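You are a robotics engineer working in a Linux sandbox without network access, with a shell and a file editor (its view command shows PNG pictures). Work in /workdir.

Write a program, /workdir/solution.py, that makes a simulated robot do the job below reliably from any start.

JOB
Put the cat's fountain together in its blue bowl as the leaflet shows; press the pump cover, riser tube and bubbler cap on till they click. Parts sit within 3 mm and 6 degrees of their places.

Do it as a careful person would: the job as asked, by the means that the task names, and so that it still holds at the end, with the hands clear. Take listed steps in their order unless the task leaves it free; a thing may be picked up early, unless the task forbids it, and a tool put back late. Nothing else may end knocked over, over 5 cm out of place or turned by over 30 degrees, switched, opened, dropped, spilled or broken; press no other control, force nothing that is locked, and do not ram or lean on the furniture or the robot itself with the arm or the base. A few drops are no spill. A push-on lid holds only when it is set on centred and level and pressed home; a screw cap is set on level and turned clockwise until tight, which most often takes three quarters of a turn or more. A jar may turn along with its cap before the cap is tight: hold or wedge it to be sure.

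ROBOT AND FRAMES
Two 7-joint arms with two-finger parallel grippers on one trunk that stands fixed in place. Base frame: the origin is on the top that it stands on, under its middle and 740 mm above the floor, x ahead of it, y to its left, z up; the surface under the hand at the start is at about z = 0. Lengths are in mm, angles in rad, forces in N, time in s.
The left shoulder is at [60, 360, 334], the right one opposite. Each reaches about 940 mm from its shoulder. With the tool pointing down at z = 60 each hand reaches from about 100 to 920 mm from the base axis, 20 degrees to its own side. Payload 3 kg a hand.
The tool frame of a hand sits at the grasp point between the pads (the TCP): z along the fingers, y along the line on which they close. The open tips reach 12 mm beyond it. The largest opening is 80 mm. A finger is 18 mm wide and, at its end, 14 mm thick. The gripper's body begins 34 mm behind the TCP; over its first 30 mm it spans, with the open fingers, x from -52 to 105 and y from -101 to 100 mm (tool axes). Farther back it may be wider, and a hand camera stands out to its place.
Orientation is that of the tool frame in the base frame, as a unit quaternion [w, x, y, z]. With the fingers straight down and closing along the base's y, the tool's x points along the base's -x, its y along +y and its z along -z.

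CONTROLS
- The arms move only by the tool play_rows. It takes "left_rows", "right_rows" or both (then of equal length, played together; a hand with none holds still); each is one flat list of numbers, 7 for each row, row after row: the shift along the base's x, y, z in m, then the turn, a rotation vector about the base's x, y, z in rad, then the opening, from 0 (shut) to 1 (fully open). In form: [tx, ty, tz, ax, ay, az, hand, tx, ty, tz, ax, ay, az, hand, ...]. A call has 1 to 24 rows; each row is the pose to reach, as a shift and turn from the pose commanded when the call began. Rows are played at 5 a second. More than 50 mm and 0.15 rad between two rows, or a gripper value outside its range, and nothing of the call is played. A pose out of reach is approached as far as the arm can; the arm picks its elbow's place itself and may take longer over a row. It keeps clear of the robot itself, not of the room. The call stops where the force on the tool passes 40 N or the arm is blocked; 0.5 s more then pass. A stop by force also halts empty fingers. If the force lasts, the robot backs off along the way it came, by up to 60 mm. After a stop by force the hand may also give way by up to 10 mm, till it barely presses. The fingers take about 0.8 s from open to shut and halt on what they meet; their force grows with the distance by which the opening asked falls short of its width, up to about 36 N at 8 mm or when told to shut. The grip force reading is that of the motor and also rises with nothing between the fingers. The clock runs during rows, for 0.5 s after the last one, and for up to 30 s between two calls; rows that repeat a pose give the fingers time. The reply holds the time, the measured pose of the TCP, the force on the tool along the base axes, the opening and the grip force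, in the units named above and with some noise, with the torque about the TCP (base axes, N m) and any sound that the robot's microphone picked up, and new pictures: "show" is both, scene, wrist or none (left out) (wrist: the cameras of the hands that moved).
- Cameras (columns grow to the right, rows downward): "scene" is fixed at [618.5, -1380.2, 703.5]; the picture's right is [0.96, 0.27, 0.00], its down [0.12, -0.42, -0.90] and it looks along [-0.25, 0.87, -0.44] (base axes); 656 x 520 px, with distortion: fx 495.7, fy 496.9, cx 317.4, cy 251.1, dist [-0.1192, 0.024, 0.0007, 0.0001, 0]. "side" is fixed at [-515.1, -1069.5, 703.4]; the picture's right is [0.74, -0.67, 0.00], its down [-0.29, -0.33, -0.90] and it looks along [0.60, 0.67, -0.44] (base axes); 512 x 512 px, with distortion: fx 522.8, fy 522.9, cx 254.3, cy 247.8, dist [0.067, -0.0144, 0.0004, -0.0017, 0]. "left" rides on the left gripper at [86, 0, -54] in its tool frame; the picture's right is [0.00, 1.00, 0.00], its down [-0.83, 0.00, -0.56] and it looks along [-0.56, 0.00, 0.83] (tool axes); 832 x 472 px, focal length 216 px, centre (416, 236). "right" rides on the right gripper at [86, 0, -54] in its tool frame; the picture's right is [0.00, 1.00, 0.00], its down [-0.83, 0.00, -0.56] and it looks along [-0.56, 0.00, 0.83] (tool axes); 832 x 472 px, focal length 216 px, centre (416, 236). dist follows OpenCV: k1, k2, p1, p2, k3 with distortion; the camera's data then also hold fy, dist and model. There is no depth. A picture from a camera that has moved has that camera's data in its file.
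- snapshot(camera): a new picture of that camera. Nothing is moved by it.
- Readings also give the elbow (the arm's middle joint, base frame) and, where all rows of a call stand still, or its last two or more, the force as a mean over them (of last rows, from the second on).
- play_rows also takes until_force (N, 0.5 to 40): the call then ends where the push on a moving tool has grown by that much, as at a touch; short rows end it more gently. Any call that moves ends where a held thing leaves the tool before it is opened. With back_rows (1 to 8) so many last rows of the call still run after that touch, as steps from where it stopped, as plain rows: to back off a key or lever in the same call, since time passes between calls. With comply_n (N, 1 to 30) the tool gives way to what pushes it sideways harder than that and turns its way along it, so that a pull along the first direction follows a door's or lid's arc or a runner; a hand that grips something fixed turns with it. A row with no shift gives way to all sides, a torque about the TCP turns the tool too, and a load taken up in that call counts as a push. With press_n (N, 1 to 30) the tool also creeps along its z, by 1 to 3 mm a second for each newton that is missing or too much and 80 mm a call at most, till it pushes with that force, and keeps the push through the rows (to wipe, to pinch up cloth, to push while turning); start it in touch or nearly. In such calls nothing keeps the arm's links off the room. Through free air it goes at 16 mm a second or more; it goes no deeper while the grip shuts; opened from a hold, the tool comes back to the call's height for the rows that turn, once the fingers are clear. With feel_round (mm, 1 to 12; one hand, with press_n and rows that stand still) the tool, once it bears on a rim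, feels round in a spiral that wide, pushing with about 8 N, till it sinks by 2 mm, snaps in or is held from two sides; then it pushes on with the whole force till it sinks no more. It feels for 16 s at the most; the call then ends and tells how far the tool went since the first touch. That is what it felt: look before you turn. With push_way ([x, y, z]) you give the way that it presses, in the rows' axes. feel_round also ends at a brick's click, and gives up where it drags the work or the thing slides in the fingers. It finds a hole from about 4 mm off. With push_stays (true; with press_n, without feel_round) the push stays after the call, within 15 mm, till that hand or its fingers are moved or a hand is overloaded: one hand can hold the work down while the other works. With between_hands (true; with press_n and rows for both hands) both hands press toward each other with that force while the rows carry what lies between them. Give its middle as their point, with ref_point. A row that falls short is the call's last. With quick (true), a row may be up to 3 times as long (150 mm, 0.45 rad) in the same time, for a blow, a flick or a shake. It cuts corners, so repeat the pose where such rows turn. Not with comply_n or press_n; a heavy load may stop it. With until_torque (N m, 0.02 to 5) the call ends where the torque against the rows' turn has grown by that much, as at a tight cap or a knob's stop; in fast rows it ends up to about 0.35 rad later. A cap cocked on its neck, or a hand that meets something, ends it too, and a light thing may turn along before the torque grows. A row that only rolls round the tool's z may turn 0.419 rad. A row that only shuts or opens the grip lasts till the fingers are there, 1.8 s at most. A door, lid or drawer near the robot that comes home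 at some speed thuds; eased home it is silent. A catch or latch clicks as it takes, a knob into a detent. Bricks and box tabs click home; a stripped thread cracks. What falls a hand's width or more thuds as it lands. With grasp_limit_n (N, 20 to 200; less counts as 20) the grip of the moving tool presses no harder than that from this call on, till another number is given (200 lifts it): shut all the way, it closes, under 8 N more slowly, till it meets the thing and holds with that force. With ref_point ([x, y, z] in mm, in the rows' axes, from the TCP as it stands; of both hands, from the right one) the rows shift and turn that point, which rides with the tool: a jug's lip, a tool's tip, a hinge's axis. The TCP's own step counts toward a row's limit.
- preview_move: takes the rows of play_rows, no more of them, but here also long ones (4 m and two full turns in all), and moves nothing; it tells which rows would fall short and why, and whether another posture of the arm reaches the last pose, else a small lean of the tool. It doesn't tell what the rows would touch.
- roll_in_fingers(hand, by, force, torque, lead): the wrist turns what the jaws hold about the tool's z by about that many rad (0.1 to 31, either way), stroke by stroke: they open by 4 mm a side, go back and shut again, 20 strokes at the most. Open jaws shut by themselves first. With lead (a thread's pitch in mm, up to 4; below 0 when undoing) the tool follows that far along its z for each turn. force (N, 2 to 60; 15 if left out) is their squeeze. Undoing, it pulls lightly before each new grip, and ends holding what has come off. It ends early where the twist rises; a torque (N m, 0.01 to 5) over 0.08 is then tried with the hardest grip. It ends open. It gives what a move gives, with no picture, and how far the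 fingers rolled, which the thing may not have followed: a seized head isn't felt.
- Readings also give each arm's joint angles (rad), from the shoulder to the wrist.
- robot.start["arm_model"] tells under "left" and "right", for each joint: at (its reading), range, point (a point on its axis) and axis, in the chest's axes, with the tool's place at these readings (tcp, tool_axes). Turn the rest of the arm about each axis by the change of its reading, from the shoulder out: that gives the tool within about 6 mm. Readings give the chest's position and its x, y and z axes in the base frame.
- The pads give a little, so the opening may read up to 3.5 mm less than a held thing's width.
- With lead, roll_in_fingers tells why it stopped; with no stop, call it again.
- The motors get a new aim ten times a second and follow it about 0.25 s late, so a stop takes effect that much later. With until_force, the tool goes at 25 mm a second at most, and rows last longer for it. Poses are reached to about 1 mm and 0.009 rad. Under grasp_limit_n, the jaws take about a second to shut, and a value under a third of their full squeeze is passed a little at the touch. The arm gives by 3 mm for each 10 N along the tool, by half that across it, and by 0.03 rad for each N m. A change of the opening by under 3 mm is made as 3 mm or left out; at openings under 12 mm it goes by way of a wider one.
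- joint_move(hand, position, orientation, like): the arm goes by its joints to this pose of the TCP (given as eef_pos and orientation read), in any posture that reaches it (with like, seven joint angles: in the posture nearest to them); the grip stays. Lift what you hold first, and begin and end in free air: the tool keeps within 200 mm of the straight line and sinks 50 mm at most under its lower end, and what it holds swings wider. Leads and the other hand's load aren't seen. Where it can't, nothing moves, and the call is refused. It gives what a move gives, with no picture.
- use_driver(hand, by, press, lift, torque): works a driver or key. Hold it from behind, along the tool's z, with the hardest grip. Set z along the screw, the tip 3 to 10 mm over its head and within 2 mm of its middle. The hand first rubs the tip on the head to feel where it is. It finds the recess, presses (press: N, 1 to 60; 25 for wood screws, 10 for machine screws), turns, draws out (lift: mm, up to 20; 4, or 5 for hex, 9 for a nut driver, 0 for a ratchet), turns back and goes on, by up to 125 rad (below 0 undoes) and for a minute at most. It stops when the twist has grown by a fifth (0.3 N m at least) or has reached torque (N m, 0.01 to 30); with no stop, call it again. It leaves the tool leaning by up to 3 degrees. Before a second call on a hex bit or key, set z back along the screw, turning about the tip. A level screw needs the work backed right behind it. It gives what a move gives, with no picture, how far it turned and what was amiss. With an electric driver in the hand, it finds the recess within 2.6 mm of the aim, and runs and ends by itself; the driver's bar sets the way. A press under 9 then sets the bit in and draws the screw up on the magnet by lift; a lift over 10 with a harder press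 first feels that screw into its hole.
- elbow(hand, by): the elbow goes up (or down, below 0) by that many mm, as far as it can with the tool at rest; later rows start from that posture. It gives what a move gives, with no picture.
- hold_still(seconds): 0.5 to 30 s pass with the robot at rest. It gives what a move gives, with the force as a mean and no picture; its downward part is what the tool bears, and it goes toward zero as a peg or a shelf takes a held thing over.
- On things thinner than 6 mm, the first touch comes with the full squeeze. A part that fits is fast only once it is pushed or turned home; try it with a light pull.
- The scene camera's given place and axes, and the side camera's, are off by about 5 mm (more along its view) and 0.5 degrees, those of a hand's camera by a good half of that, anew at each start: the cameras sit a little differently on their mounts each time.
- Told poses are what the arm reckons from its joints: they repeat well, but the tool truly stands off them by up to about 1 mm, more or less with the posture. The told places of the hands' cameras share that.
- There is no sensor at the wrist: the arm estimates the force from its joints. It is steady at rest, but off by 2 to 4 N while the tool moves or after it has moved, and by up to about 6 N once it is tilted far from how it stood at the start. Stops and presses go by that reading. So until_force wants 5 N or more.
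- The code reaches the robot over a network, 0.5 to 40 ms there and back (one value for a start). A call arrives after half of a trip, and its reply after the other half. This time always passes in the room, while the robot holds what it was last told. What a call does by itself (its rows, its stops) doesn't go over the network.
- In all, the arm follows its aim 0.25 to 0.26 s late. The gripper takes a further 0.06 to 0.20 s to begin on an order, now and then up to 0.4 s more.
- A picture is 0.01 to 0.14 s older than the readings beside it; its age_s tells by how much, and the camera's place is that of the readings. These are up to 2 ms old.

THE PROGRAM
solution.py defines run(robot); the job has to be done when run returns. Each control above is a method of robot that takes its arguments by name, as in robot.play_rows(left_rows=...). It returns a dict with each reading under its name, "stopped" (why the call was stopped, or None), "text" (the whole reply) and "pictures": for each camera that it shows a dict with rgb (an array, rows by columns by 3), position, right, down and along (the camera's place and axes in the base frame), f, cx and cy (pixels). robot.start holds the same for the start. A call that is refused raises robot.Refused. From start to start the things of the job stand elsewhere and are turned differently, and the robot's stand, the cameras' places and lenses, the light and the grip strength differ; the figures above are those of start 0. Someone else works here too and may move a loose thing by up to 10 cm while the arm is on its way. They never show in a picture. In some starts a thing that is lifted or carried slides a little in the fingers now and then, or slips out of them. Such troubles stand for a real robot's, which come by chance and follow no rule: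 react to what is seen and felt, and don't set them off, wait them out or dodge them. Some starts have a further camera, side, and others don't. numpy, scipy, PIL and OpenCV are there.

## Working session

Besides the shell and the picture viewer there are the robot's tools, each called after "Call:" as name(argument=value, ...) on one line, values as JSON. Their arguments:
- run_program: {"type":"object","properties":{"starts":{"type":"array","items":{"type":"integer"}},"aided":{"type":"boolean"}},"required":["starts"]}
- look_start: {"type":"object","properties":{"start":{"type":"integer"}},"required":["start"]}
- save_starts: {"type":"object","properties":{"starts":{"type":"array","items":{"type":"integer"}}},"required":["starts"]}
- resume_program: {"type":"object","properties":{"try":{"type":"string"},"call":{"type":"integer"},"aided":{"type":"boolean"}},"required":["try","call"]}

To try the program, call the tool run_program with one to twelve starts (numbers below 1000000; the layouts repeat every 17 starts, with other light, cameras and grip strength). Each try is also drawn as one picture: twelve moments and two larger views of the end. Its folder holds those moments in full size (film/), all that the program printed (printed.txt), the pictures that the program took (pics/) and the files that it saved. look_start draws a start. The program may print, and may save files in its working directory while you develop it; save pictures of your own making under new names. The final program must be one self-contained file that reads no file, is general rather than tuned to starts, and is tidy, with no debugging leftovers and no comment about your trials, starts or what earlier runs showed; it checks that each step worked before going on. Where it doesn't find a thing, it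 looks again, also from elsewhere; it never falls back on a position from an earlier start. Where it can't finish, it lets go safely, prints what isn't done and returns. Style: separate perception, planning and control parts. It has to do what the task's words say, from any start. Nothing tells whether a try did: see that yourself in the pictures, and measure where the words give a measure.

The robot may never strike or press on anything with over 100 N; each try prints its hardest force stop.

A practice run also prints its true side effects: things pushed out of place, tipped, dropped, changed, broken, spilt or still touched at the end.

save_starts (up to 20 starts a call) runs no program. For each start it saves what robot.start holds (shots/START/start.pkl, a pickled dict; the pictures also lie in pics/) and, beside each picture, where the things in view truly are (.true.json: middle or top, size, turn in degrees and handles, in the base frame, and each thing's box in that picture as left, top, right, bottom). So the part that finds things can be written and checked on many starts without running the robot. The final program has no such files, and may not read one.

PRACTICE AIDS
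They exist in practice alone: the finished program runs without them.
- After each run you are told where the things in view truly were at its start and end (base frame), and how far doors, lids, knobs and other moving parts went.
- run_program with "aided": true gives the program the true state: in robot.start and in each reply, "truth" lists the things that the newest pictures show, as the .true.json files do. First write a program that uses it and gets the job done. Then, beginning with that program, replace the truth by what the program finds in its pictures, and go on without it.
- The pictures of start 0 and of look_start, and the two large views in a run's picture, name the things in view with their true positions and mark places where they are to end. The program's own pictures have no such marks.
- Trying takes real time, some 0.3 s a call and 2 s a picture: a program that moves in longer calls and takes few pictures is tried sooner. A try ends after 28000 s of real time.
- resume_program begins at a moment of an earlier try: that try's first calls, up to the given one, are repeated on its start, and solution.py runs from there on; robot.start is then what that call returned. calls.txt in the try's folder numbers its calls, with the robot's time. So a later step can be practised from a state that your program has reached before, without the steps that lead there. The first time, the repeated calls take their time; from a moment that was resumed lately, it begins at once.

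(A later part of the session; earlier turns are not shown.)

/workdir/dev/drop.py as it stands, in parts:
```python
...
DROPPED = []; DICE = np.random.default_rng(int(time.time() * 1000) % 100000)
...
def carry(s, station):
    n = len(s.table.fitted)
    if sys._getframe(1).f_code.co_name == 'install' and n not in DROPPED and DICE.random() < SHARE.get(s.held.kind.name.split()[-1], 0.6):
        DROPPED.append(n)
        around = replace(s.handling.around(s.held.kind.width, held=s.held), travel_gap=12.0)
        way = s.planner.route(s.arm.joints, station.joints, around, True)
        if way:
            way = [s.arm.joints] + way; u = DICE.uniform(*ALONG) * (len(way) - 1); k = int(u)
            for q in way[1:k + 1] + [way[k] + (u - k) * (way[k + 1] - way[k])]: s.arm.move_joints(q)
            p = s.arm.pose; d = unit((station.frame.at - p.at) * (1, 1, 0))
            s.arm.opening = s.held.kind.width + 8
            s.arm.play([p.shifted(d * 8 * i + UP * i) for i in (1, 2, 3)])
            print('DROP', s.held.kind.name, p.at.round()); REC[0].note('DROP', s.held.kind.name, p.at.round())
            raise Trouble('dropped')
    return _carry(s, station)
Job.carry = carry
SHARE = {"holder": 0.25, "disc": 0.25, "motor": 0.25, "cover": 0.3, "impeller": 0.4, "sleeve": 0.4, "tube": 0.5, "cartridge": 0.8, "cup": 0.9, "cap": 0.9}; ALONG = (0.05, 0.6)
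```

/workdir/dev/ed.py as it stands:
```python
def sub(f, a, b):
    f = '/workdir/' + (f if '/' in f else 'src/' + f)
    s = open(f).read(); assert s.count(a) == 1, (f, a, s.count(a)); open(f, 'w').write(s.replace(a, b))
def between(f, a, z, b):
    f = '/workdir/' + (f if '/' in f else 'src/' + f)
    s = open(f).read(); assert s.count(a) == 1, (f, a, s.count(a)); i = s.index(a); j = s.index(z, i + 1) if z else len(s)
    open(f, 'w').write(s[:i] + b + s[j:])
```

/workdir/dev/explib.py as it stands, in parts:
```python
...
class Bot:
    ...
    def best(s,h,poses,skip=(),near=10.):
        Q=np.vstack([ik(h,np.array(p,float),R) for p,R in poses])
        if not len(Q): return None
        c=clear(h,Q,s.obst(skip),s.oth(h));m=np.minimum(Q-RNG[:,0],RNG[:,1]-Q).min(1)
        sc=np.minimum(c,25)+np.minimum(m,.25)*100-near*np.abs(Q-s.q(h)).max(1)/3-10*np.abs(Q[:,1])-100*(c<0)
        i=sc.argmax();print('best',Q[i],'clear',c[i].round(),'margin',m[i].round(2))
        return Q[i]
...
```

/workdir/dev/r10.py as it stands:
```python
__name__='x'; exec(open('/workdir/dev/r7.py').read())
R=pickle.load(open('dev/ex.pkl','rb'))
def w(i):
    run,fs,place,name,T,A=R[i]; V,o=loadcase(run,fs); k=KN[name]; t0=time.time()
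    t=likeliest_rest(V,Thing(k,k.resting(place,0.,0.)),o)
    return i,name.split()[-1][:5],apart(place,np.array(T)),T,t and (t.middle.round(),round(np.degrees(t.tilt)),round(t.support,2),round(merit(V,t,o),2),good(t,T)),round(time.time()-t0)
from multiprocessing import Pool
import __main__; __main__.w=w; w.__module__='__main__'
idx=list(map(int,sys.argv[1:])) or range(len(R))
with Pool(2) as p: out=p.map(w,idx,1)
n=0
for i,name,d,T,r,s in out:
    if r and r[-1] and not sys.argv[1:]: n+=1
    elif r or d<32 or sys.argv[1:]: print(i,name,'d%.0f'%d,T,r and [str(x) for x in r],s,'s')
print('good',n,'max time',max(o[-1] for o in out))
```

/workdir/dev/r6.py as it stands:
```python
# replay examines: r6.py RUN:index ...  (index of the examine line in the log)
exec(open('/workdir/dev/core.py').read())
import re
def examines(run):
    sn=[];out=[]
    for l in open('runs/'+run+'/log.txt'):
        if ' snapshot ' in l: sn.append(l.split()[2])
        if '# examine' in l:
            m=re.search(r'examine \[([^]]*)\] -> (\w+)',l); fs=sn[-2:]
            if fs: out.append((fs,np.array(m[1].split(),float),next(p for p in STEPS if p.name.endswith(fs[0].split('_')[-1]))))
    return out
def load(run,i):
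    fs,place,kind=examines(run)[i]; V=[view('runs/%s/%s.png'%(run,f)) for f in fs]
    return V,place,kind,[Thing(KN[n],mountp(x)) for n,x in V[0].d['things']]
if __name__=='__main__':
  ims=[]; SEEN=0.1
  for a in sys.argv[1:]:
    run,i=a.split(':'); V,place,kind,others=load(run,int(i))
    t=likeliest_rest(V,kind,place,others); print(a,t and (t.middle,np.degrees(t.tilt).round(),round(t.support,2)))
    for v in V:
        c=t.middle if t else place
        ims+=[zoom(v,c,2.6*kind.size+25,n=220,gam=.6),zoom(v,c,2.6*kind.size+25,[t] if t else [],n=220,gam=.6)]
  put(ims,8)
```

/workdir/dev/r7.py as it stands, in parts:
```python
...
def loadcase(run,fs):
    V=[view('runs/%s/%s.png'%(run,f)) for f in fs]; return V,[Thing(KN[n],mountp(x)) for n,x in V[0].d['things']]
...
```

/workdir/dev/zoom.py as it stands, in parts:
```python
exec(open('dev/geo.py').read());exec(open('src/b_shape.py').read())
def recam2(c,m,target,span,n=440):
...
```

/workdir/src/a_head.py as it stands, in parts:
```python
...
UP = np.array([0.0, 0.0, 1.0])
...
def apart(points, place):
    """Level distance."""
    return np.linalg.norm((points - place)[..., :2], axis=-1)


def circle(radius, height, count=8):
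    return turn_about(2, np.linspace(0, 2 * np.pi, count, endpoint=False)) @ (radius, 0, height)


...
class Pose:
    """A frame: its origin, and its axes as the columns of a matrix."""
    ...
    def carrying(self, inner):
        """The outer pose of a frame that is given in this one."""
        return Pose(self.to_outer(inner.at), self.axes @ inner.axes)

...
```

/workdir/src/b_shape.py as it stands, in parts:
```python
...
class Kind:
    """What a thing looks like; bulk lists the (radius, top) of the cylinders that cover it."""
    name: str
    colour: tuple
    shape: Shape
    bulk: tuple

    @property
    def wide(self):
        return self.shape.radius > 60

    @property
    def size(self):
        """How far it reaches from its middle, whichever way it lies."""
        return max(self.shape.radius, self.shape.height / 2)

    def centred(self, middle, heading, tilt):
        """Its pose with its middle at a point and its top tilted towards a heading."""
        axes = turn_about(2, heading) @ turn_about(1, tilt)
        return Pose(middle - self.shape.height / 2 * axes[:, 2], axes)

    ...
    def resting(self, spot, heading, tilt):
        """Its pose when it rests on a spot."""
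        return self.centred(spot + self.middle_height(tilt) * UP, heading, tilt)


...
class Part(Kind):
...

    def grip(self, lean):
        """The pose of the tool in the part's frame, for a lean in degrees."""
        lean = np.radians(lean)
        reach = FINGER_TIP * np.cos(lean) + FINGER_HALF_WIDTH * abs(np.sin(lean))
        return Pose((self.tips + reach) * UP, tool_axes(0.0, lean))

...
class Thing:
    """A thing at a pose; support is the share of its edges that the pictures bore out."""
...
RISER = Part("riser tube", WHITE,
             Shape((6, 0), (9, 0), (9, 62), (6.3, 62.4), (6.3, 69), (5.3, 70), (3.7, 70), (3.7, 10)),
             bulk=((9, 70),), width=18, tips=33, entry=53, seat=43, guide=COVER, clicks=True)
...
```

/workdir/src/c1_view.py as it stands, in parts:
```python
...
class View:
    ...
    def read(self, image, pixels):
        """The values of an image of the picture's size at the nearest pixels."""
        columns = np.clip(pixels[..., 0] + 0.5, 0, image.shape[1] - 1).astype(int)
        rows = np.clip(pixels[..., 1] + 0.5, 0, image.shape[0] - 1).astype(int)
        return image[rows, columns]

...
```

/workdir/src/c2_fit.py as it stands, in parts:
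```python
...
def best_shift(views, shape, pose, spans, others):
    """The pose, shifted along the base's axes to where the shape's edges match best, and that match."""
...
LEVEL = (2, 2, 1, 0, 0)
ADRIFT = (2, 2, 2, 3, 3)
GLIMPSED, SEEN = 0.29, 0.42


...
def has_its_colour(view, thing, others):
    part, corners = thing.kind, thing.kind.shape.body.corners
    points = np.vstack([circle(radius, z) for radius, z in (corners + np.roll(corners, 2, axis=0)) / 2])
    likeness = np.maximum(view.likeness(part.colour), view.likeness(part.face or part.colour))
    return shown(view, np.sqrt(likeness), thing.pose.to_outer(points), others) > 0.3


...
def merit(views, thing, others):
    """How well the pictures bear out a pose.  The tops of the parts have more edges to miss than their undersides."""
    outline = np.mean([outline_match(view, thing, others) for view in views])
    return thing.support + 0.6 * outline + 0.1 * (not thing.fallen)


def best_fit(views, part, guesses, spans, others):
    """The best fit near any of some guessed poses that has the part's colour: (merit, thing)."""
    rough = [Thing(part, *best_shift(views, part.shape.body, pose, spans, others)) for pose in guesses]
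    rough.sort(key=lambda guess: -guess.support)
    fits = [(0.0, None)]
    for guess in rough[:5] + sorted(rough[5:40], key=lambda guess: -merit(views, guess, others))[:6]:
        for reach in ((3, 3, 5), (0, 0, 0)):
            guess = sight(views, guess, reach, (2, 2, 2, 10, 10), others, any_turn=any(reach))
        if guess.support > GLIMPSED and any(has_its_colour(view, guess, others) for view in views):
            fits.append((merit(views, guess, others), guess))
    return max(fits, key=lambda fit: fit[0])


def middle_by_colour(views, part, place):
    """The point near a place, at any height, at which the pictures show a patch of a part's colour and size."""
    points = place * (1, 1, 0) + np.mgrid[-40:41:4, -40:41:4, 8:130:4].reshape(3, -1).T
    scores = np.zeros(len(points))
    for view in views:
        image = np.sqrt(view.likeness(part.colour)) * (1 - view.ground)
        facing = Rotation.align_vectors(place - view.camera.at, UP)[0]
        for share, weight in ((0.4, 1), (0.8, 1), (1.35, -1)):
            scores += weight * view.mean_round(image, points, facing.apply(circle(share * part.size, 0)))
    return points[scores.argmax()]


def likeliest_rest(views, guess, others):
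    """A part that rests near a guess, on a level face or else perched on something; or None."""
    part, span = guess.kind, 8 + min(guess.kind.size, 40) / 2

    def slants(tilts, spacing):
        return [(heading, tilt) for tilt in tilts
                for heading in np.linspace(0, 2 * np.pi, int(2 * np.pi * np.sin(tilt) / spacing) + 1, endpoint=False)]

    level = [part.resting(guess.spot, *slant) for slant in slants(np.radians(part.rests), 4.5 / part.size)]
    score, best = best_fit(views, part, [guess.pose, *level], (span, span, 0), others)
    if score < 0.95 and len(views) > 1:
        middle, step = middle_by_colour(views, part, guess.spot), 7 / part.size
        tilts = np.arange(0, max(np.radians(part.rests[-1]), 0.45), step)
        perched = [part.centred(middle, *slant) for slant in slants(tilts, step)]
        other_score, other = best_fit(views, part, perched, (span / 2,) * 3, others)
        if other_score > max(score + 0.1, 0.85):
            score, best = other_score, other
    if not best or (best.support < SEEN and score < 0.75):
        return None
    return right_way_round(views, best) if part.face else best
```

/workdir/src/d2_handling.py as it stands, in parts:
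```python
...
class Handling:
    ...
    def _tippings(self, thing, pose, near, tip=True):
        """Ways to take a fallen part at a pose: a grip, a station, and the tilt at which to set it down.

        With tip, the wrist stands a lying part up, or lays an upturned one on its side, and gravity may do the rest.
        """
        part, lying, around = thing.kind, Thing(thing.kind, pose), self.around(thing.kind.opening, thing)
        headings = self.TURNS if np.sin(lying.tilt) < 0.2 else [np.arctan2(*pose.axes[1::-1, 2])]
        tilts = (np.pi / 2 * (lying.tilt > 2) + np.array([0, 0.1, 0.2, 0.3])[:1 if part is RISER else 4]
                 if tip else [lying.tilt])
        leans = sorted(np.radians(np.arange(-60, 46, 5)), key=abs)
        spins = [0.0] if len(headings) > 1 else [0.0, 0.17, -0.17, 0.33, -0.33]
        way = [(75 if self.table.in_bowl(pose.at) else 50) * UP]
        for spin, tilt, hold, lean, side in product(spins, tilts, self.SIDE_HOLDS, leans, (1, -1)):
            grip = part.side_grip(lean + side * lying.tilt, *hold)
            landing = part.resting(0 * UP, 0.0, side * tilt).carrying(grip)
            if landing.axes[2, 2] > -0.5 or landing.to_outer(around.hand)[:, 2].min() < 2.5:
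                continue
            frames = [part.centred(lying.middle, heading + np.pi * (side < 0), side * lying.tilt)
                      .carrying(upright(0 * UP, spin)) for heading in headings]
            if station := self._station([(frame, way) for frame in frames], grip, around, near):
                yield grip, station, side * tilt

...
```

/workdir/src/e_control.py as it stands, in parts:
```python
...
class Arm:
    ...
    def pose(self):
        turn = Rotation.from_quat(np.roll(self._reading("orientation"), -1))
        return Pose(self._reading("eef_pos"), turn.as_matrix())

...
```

```bash
cd /workdir && sleep 240; cat /tmp/r10.txt; pgrep -f r10.py | wc -l
```

```text
1 motor d4 (349.0, -796.0, 0.0) None 8 s
15 motor d5 (272.0, -142.0, 90.0) None 10 s
26 tube d151 (441.0, -582.0, 90.0) ['[ 326. -548.    7.]', '93', '0.47', '0.48', 'False'] 14 s
28 tube d634 (441.0, -582.0, 90.0) ['[233.  15.   7.]', '84', '0.45', '0.75', 'False'] 15 s
31 tube d637 (441.0, -582.0, 90.0) ['[239.  16.  12.]', '88', '0.53', '0.87', 'False'] 17 s
38 tube d635 (441.0, -582.0, 90.0) ['[231.  15.   8.]', '91', '0.52', '0.87', 'False'] 16 s
39 tube d633 (441.0, -582.0, 90.0) ['[240.  15.  13.]', '88', '0.55', '0.83', 'False'] 16 s
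41 cover d12 (436.0, -258.0, 90.0) ['[ 438. -268.   17.]', '90', '0.46', '0.88', 'False'] 7 s
42 cover d0 (436.0, -258.0, 90.0) ['[ 437. -268.   16.]', '91', '0.49', '0.93', 'False'] 7 s
45 sleev d30 (251.0, -735.0, 90.0) None 8 s
47 sleev d27 (251.0, -735.0, 90.0) None 13 s
49 sleev d19 (251.0, -735.0, 90.0) None 11 s
71 sleev d34 (324.0, -383.0, 128.0) ['[ 326. -384.   35.]', '50', '0.47', '1.0', 'False'] 8 s
74 sleev d26 (324.0, -383.0, 128.0) ['[ 326. -384.   36.]', '52', '0.61', '1.14', 'False'] 10 s
77 sleev d8 (324.0, -383.0, 128.0) ['[ 327. -385.   36.]', '55', '0.43', '0.94', 'False'] 8 s
82 impel d99 (263.0, -492.0, 75.0) ['[ 158. -528.    9.]', '178', '0.59', '0.74', 'False'] 3 s
83 impel d111 (263.0, -492.0, 75.0) ['[ 159. -528.    8.]', '171', '0.56', '0.56', 'False'] 5 s
84 impel d93 (263.0, -492.0, 75.0) ['[ 158. -529.   10.]', '175', '0.72', '0.75', 'False'] 6 s
102 sleev d563 (386.0, -617.0, 34.0) ['[  -44. -1012.   127.]', '1', '0.52', '0.9', 'False'] 12 s
117 impel d16 (195.0, -479.0, 75.0) None 6 s
119 impel d197 (235.0, -512.0, 75.0) ['[ 236. -708.    6.]', '6', '0.43', '0.63', 'False'] 5 s
122 motor d62 (323.0, -238.0, 0.0) ['[ 277. -191.   11.]', '179', '0.71', '1.29', 'False'] 1 s
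133 motor d130 (278.0, -167.0, 90.0) ['[ 150. -190.    9.]', '179', '0.7', '1.09', 'False'] 1 s
good 44 max time 28
0
```

```bash
cd /workdir && cat > dev/r11.py <<'E'
__name__='x'; exec(open('/workdir/dev/r7.py').read())
R=pickle.load(open('dev/ex.pkl','rb'))
run,fs,place,name,T,A=R[int(sys.argv[1])]; views,others=loadcase(run,fs); part=KN[name]
print(A[:,1][np.argsort(-A[:,1,0])])
_s=sight
def sight(*a,**k):
    o=_s(*a,**k); print(a[1].middle,round(a[1].support,2),'->',o.middle,round(np.degrees(o.tilt)),o.pose.axes[:2,2],round(o.support,2),round(merit(views,o,others),2)); return o
span=8+part.size/2
level=[part.resting(place,h,t) for t in np.radians(part.rests) for h in np.linspace(0,2*np.pi,int(2*np.pi*np.sin(t)/(4.5/part.size))+1,endpoint=False)]
best_fit(views,part,level,(span,span,0),others)
E
python3 dev/r11.py 42
```

```text
[[   0.33    0.67    0.56    0.67    1.      1.    435.93 -257.77   15.84   91.56]
 [   0.24    0.69    0.37    0.68    1.      0.    436.65 -257.96   13.54  140.71]
 [   0.22    0.67    0.34    0.67    1.      0.    436.84 -257.87   14.41  140.33]
 [   0.2     0.75    0.4     0.75    1.      0.    441.22 -261.59   13.56   96.78]
 [   0.2     0.69    0.39    0.67    1.      0.    437.22 -269.65   16.64   83.1 ]
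 [   0.19    0.75    0.34    0.72    1.      1.    438.33 -259.87   17.49   95.05]
 [   0.18    0.74    0.35    0.74    1.      0.    439.49 -266.43   11.37  138.79]
 [   0.18    0.66    0.34    0.63    1.      1.    435.05 -257.38   14.99   88.73]
 [   0.18    0.73    0.3     0.72    1.      0.    438.63 -259.19   11.91  136.9 ]]
[ 436.91 -268.05   16.  ] 0.28 -> [ 437.27 -267.84   16.33] 91 [ 0.2  -0.98] 0.49 0.93
[ 437.27 -267.84   16.33] 0.49 -> [ 437.27 -267.83   16.35] 91 [ 0.2  -0.98] 0.49 0.93
[ 436.   -257.09   16.  ] 0.26 -> [ 435.94 -258.04   16.27] 92 [-0.07  1.  ] 0.44 0.84
[ 435.94 -258.04   16.27] 0.44 -> [ 436.16 -258.07   16.07] 93 [-0.07  1.  ] 0.45 0.85
[ 435.08 -258.     16.  ] 0.23 -> [ 433.95 -257.66   16.48] 89 [-0.33  0.94] 0.39 0.78
[ 433.95 -257.66   16.48] 0.39 -> [ 434.16 -257.54   16.2 ] 89 [-0.33  0.94] 0.39 0.78
[ 436.87 -257.13   13.79] 0.22 -> [ 435.54 -257.35   15.71] 136 [0.26 0.64] 0.35 0.75
[ 435.54 -257.35   15.71] 0.35 -> [ 435.88 -257.49   15.3 ] 137 [0.26 0.63] 0.36 0.76
[ 439.56 -261.56   16.  ] 0.19 -> [ 438.46 -259.91   17.63] 94 [ 1. -0.] 0.33 0.77
[ 438.46 -259.91   17.63] 0.33 -> [ 438.33 -259.87   17.49] 95 [ 1. -0.] 0.34 0.78
[ 441.33 -263.33   16.  ] 0.17 -> [ 439.36 -264.51   17.34] 93 [ 0.96 -0.27] 0.28 0.75
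[ 439.36 -264.51   17.34] 0.28 -> [ 440.12 -263.67   15.81] 96 [ 0.96 -0.27] 0.28 0.74
[ 438.61 -259.74   13.79] 0.16 -> [ 440.6  -259.58   11.84] 139 [0.58 0.3 ] 0.33 0.77
[ 440.6  -259.58   11.84] 0.33 -> [ 440.5  -259.73   11.48] 141 [0.56 0.29] 0.31 0.75
[ 440.47 -260.68   16.  ] 0.17 -> [ 440.68 -261.12   14.27] 95 [0.85 0.52] 0.33 0.76
[ 440.68 -261.12   14.27] 0.33 -> [ 441.   -260.97   13.77] 96 [0.85 0.51] 0.33 0.75
[ 439.58 -258.89   16.  ] 0.17 -> [ 436.39 -258.97   21.14] 92 [0.96 0.27] 0.32 0.74
[ 436.39 -258.97   21.14] 0.32 -> [ 436.4  -258.98   20.97] 93 [0.96 0.27] 0.32 0.74
[ 431.15 -265.75   16.  ] 0.16 -> [ 432.01 -265.63   14.57] 89 [-0.92 -0.4 ] 0.3 0.73
[ 432.01 -265.63   14.57] 0.3 -> [ 432.02 -265.61   14.52] 88 [-0.92 -0.4 ] 0.29 0.72
[ 438.6  -267.54   13.79] 0.16 -> [ 438.42 -267.68   13.9 ] 138 [ 0.47 -0.47] 0.31 0.74
[ 438.42 -267.68   13.9 ] 0.31 -> [ 438.25 -267.99   14.26] 139 [ 0.48 -0.46] 0.33 0.74
```

```bash
cd /workdir && cat > /tmp/e.py <<'E'
exec(open('dev/ed.py').read())
between('src/c2_fit.py','def best_fit','def middle_by_colour','''def polished(views, fit, others):
    """A fit after small turns about its middle, as far as they help."""
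    half = fit.kind.shape.height / 2 * UP
    for angle in (0.13, 0.13, 0.06):
        turns = Rotation.from_rotvec(circle(angle, 0, 4)).as_matrix()
        tries = [replace(fit, pose=fit.pose.carrying(Pose(half - turn @ half, turn))) for turn in turns]
        fit = max(fit, *(sight(views, guess, (2, 2, 2), TUMBLED, others) for guess in tries),
                  key=lambda found: found.support)
    return fit


def best_fit(views, part, guesses, spans, others):
    """The best fit near any of some guessed poses that has the part's colour: (merit, thing)."""
    def best_first(things):
        return sorted(things, key=lambda thing: -merit(views, thing, others))

    rough = [Thing(part, *best_shift(views, part.shape.body, pose, spans, others)) for pose in guesses]
    rough.sort(key=lambda guess: -guess.support)
    fits = [sight(views, guess, (3, 3, 5), TUMBLED, others, any_turn=True)
            for guess in rough[:5] + best_first(rough[5:40])[:6]]
    fits = [fit for fit in fits if fit.support > GLIMPSED and any(has_its_colour(view, fit, others) for view in views)]
    fits = best_first(polished(views, fit, others) for fit in best_first(fits)[:4])
    return (merit(views, fits[0], others), fits[0]) if fits else (0.0, None)


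''')
sub('src/c2_fit.py','ADRIFT = (2, 2, 2, 3, 3)\n','ADRIFT = (2, 2, 2, 3, 3)\nTUMBLED = (2, 2, 2, 10, 10)\n')
sub('src/c2_fit.py','''    if score < 0.95 and len(views) > 1:
''','''    crowded = any(apart(other.middle, guess.spot) < other.kind.shape.radius + 2 * part.size for other in others)
    if score < 0.95 and crowded and len(views) > 1:
''')
E
python3 /tmp/e.py; time OMP_NUM_THREADS=1 python3 dev/r10.py 41 42 67 71 77 23 29 117 123 124 130 131 80 0 4 114 102 116
```

```text
41 cover d12 (436.0, -258.0, 90.0) ['[ 435. -258.   16.]', '90', '0.71', '1.1', 'True'] 3 s
42 cover d0 (436.0, -258.0, 90.0) ['[ 435. -257.   16.]', '90', '0.69', '1.09', 'True'] 3 s
67 sleev d13 (339.0, -431.0, 0.0) ['[ 341. -431.   74.]', '3', '0.64', '0.93', 'True'] 17 s
71 sleev d34 (324.0, -383.0, 128.0) ['[ 326. -384.   35.]', '51', '0.58', '1.11', 'False'] 11 s
77 sleev d8 (324.0, -383.0, 128.0) ['[ 326. -384.   36.]', '52', '0.66', '1.18', 'False'] 10 s
23 tube d32 (441.0, -582.0, 90.0) ['[ 441. -582.   12.]', '91', '0.85', '0.89', 'True'] 19 s
29 tube d28 (441.0, -582.0, 90.0) ['[ 441. -581.   11.]', '89', '0.84', '0.85', 'True'] 25 s
117 impel d16 (195.0, -479.0, 75.0) ['[ 201. -481.   11.]', '5', '0.43', '0.84', 'False'] 4 s
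123 motor d1 (278.0, -167.0, 90.0) ['[ 278. -166.   16.]', '90', '0.62', '1.09', 'True'] 2 s
124 motor d6 (278.0, -167.0, 90.0) ['[ 277. -166.   16.]', '91', '0.68', '1.17', 'True'] 2 s
130 motor d4 (278.0, -167.0, 90.0) ['[ 277. -166.   16.]', '90', '0.65', '1.13', 'True'] 2 s
131 motor d7 (278.0, -167.0, 90.0) ['[ 278. -166.   17.]', '89', '0.58', '1.11', 'True'] 2 s
80 motor d4 (237.0, -243.0, 0.0) ['[ 237. -243.   11.]', '1', '0.67', '1.33', 'True'] 2 s
0 motor d3 (201.0, -243.0, 0.0) ['[ 200. -244.   11.]', '1', '0.72', '1.4', 'True'] 2 s
4 motor d1 (269.0, -232.0, 92.0) ['[ 269. -232.   16.]', '93', '0.64', '1.2', 'True'] 2 s
114 cover d7 (242.0, -195.0, 90.0) ['[ 242. -194.   16.]', '91', '0.87', '1.39', 'True'] 3 s
102 sleev d563 (386.0, -617.0, 34.0) None 2 s
116 impel d7 (195.0, -479.0, 75.0) ['[ 194. -478.   11.]', '81', '0.64', '1.04', 'True'] 2 s
good 0 max time 25
real	0m58.486s
user	1m50.813s
sys	0m3.096s
```

```bash
cd /workdir && cat > /tmp/e.py <<'E'
exec(open('dev/ed.py').read())
sub('src/c2_fit.py','''    if not best or (best.support < SEEN and score < 0.75):
''','''    if not best or (best.support < 0.52 and score < 1.0):
''')
sub('src/c2_fit.py','8 + min(guess.kind.size, 40) / 2','12 + min(guess.kind.size, 40) / 2')
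sub('src/c2_fit.py','if score < 0.95 and crowded','if score < 1.0 and crowded')
E
python3 /tmp/e.py
OMP_NUM_THREADS=1 timeout 570 python3 dev/p1.py 0 1 3 4 5 6 12 14 16 > /tmp/p1.txt 2>&1 & OMP_NUM_THREADS=1 timeout 570 python3 dev/p7.py 5 30 > /tmp/p7.txt 2>&1; wait; cut -c1-250 /tmp/p1.txt; cat /tmp/p7.txt
```

```text
0 6 ['impe l15']
1 8 ['moto stage [ 68. -18.] l-55 back4 gaps[10.2  1.9] d70 2s ', 'back', 'impe stage  l-45 back0 gaps[13.2  1.1] d70 0s ']
3 7 ['moto stage [ 39. -23.] l-55 back0 gaps[9.5 3.3] d44 1s ', 'back', 'impe stage  l-55 back0 gaps[15.5  4.8] d69 1s ']
4 7 ['impe stage [39. 22.] l-62 back4 gaps[13.4  0.8] d70 1s ', 'back']
5 6 ['moto stage [ 39. -23.] l-45 back0 gaps[10.9  4.2] d25 1s ', 'back']
6 5 []
12 6 ['moto stage [ 43. -12.] l20 back6 gaps[4.1 3.1] d45 1s ', 'back', 'pump cover ABSENT']
14 9 ['moto stage [ 68. -18.] l-55 back4 gaps[10.2  4.2] d45 1s ', 'back', 'impe stage [68. 18.] l-55 back8 gaps[11.4  1. ] d70 1s ', 'back']
16 10 ['moto stage [70.  0.] l-55 back4 gaps[3.9 1.8] d70 2s ', 'back', 'impe stage [68. 18.] l-55 back8 gaps[11.4  0.6] d70 1s ', 'back']
11 spout cup [ 156. -252.] R136 t54 [10>-44 t0 d25] OK 1s
0 impeller [ 178. -438.] R140 t180 [-45>34 t101 d200] [-45>39 t17 d25] OK 59s
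3 bubbler cap [ 269. -467.] R232 t180 [-55>35 t90 d44] [20>-53 t17 d24] OK 6s
1 bubbler cap [ 374. -648.] R426 t180 [-55>35 t90 d25] [-40>33 t17 d25] OK 4s
2 spout cup [ 255. -224.] R229 t180 [25>-59 t96 d25] [21>-59 t17 d25] OK 6s
12 spout cup [ 209. -267.] R167 t54 [-59>-6 t0 d25] OK 3s
5 spout cup [ 182. -273.] R141 t54 room None FAIL 6s
13 spout cup [ 123. -189.] R174 t54 [-12>-58 t6 d24] OK 3s
16 impeller [ 173. -316.] R114 t75 room None FAIL 8s
12 impeller [ 212. -442.] R170 t180 [-45>34 t101 d70] [25>-59 t17 d99] OK 12s
0 charcoal cartridge [ 158. -518.] R188 t90 [-60>30 t0 d25] OK 1s
13 pump motor [ 208. -299.] R152 t90 room [ 39. -23.] [0>0 t90 d25] [25>-54 t11 d24] OK 11s
10 foam sleeve [ 180. -562.] R237 t90 [-60>30 t0 d25] OK 2s
10 bubbler cap [ 259. -659.] R361 t90 [-50>34 t6 d25] OK 2s
2 charcoal cartridge [ 111. -633.] R283 t90 [-60>30 t0 d25] OK 2s
5 riser tube [ 493. -597.] R491 t180 [-60>30 t90 d240] [-40>50 t0 d25] OK 19s
14 spout cup [ 245. -213.] R228 t54 [0>-54 t0 d25] OK 1s
10 pump cover [ 291. -252.] R247 t180 [-55>35 t90 d25] [21>-53 t17 d25] OK 3s
12 riser tube [ 225. -545.] R249 t180 [-60>30 t90 d24] [-40>50 t0 d25] OK 5s
8 charcoal cartridge [ 202. -626.] R304 t180 [35>-55 t90 d25] [-40>33 t17 d25] OK 3s
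4 pump cover [ 330. -222.] R295 t135 [15>-30 t90 d25] [20>-53 t17 d24] OK 3s
12 bubbler cap [ 399. -620.] R427 t180 [-55>35 t90 d25] [-40>33 t17 d25] OK 6s
0 impeller [ 196. -490.] R188 t75 [30>-45 t0 d25] OK 3s
6 riser tube [ 450. -682.] R505 t90 [-5>-5 t90 d25] [-40>50 t0 d25] OK 4s
5 spout cup [ 105. -223.] R137 t90 [35>-55 t0 d25] OK 1s
8 riser tube [ 242. -650.] R345 t180 [-60>30 t90 d25] [-40>50 t0 d25] OK 6s
13 impeller [ 228. -445.] R185 t90 [0>0 t90 d25] [15>-58 t17 d159] OK 6s
0 bubbler cap [ 192. -780.] R444 t180 [-55>35 t90 d25] [-50>34 t6 d25] OK 4s
14 bubbler cap [ 149. -525.] R190 t90 [0>0 t90 d25] [20>-53 t17 d25] OK 4s
6 spout cup [ 95. -28.] R327 t180 [25>-59 t96 d45] [20>-59 t17 d25] OK 79s
```

```bash
cd /workdir && cat > /tmp/e.py <<'E'
exec(open('dev/ed.py').read())
sub('src/d2_handling.py','''        tilts = (np.pi / 2 * (lying.tilt > 2) + np.array([0, 0.1, 0.2, 0.3])[:1 if part is RISER else 4]
                 if tip else [lying.tilt])
''','''        tilts = np.pi / 2 + np.arange(0, 0.35, 0.1) if lying.tilt > 2 else np.arange(0, 0.38 * part.tipping_angle, 0.1)
''')
sub('src/d2_handling.py','product(spins, tilts, self.SIDE_HOLDS','product(spins, tilts if tip else [lying.tilt], self.SIDE_HOLDS')
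sub('src/b_shape.py','''    def grip(self, lean):''','''    @property
    def tipping_angle(self):
        radii, heights = self.shape.body.corners.T
        return np.arctan2(radii[heights == 0].max(), self.shape.height / 2)

    def grip(self, lean):''')
sub('dev/drop.py','ALONG = (0.05, 0.6)','ALONG = (0.05, 0.85); FIRST = DICE.choice([0, 0, 3, 4, 6, 8])')
sub('dev/drop.py','n not in DROPPED and','n not in DROPPED and n > FIRST and')
sub('dev/drop.py','{"holder": 0.25, "disc": 0.25, "motor": 0.25, "cover": 0.3, "impeller": 0.4, "sleeve": 0.4, "tube": 0.5, "cartridge": 0.8,','{"holder": 0.6, "disc": 0.6, "motor": 0.5, "cover": 0.6, "impeller": 0.7, "sleeve": 0.7, "tube": 0.7, "cartridge": 0.7,')
E
python3 /tmp/e.py; OMP_NUM_THREADS=1 timeout 500 python3 dev/r10.py 26 82 119 117 23 67 123 80 > /tmp/r10.txt 2>&1; cat /tmp/r10.txt; python3 build.py dev/rec.py dev/main.py dev/drop.py; python3 -c "import solution"
```

```text
26 tube d151 (441.0, -582.0, 90.0) None 16 s
82 impel d99 (263.0, -492.0, 75.0) None 6 s
119 impel d197 (235.0, -512.0, 75.0) ['[ 232. -709.    2.]', '14', '0.6', '0.79', 'False'] 8 s
117 impel d16 (195.0, -479.0, 75.0) ['[ 195. -478.    9.]', '72', '0.75', '1.17', 'True'] 4 s
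23 tube d32 (441.0, -582.0, 90.0) ['[ 441. -582.   12.]', '91', '0.85', '0.89', 'True'] 20 s
67 sleev d13 (339.0, -431.0, 0.0) ['[ 341. -431.   74.]', '1', '0.65', '0.95', 'True'] 16 s
123 motor d1 (278.0, -167.0, 90.0) ['[ 278. -166.   16.]', '90', '0.62', '1.09', 'True'] 2 s
80 motor d4 (237.0, -243.0, 0.0) ['[ 237. -243.   11.]', '1', '0.67', '1.33', 'True'] 2 s
good 0 max time 20
```

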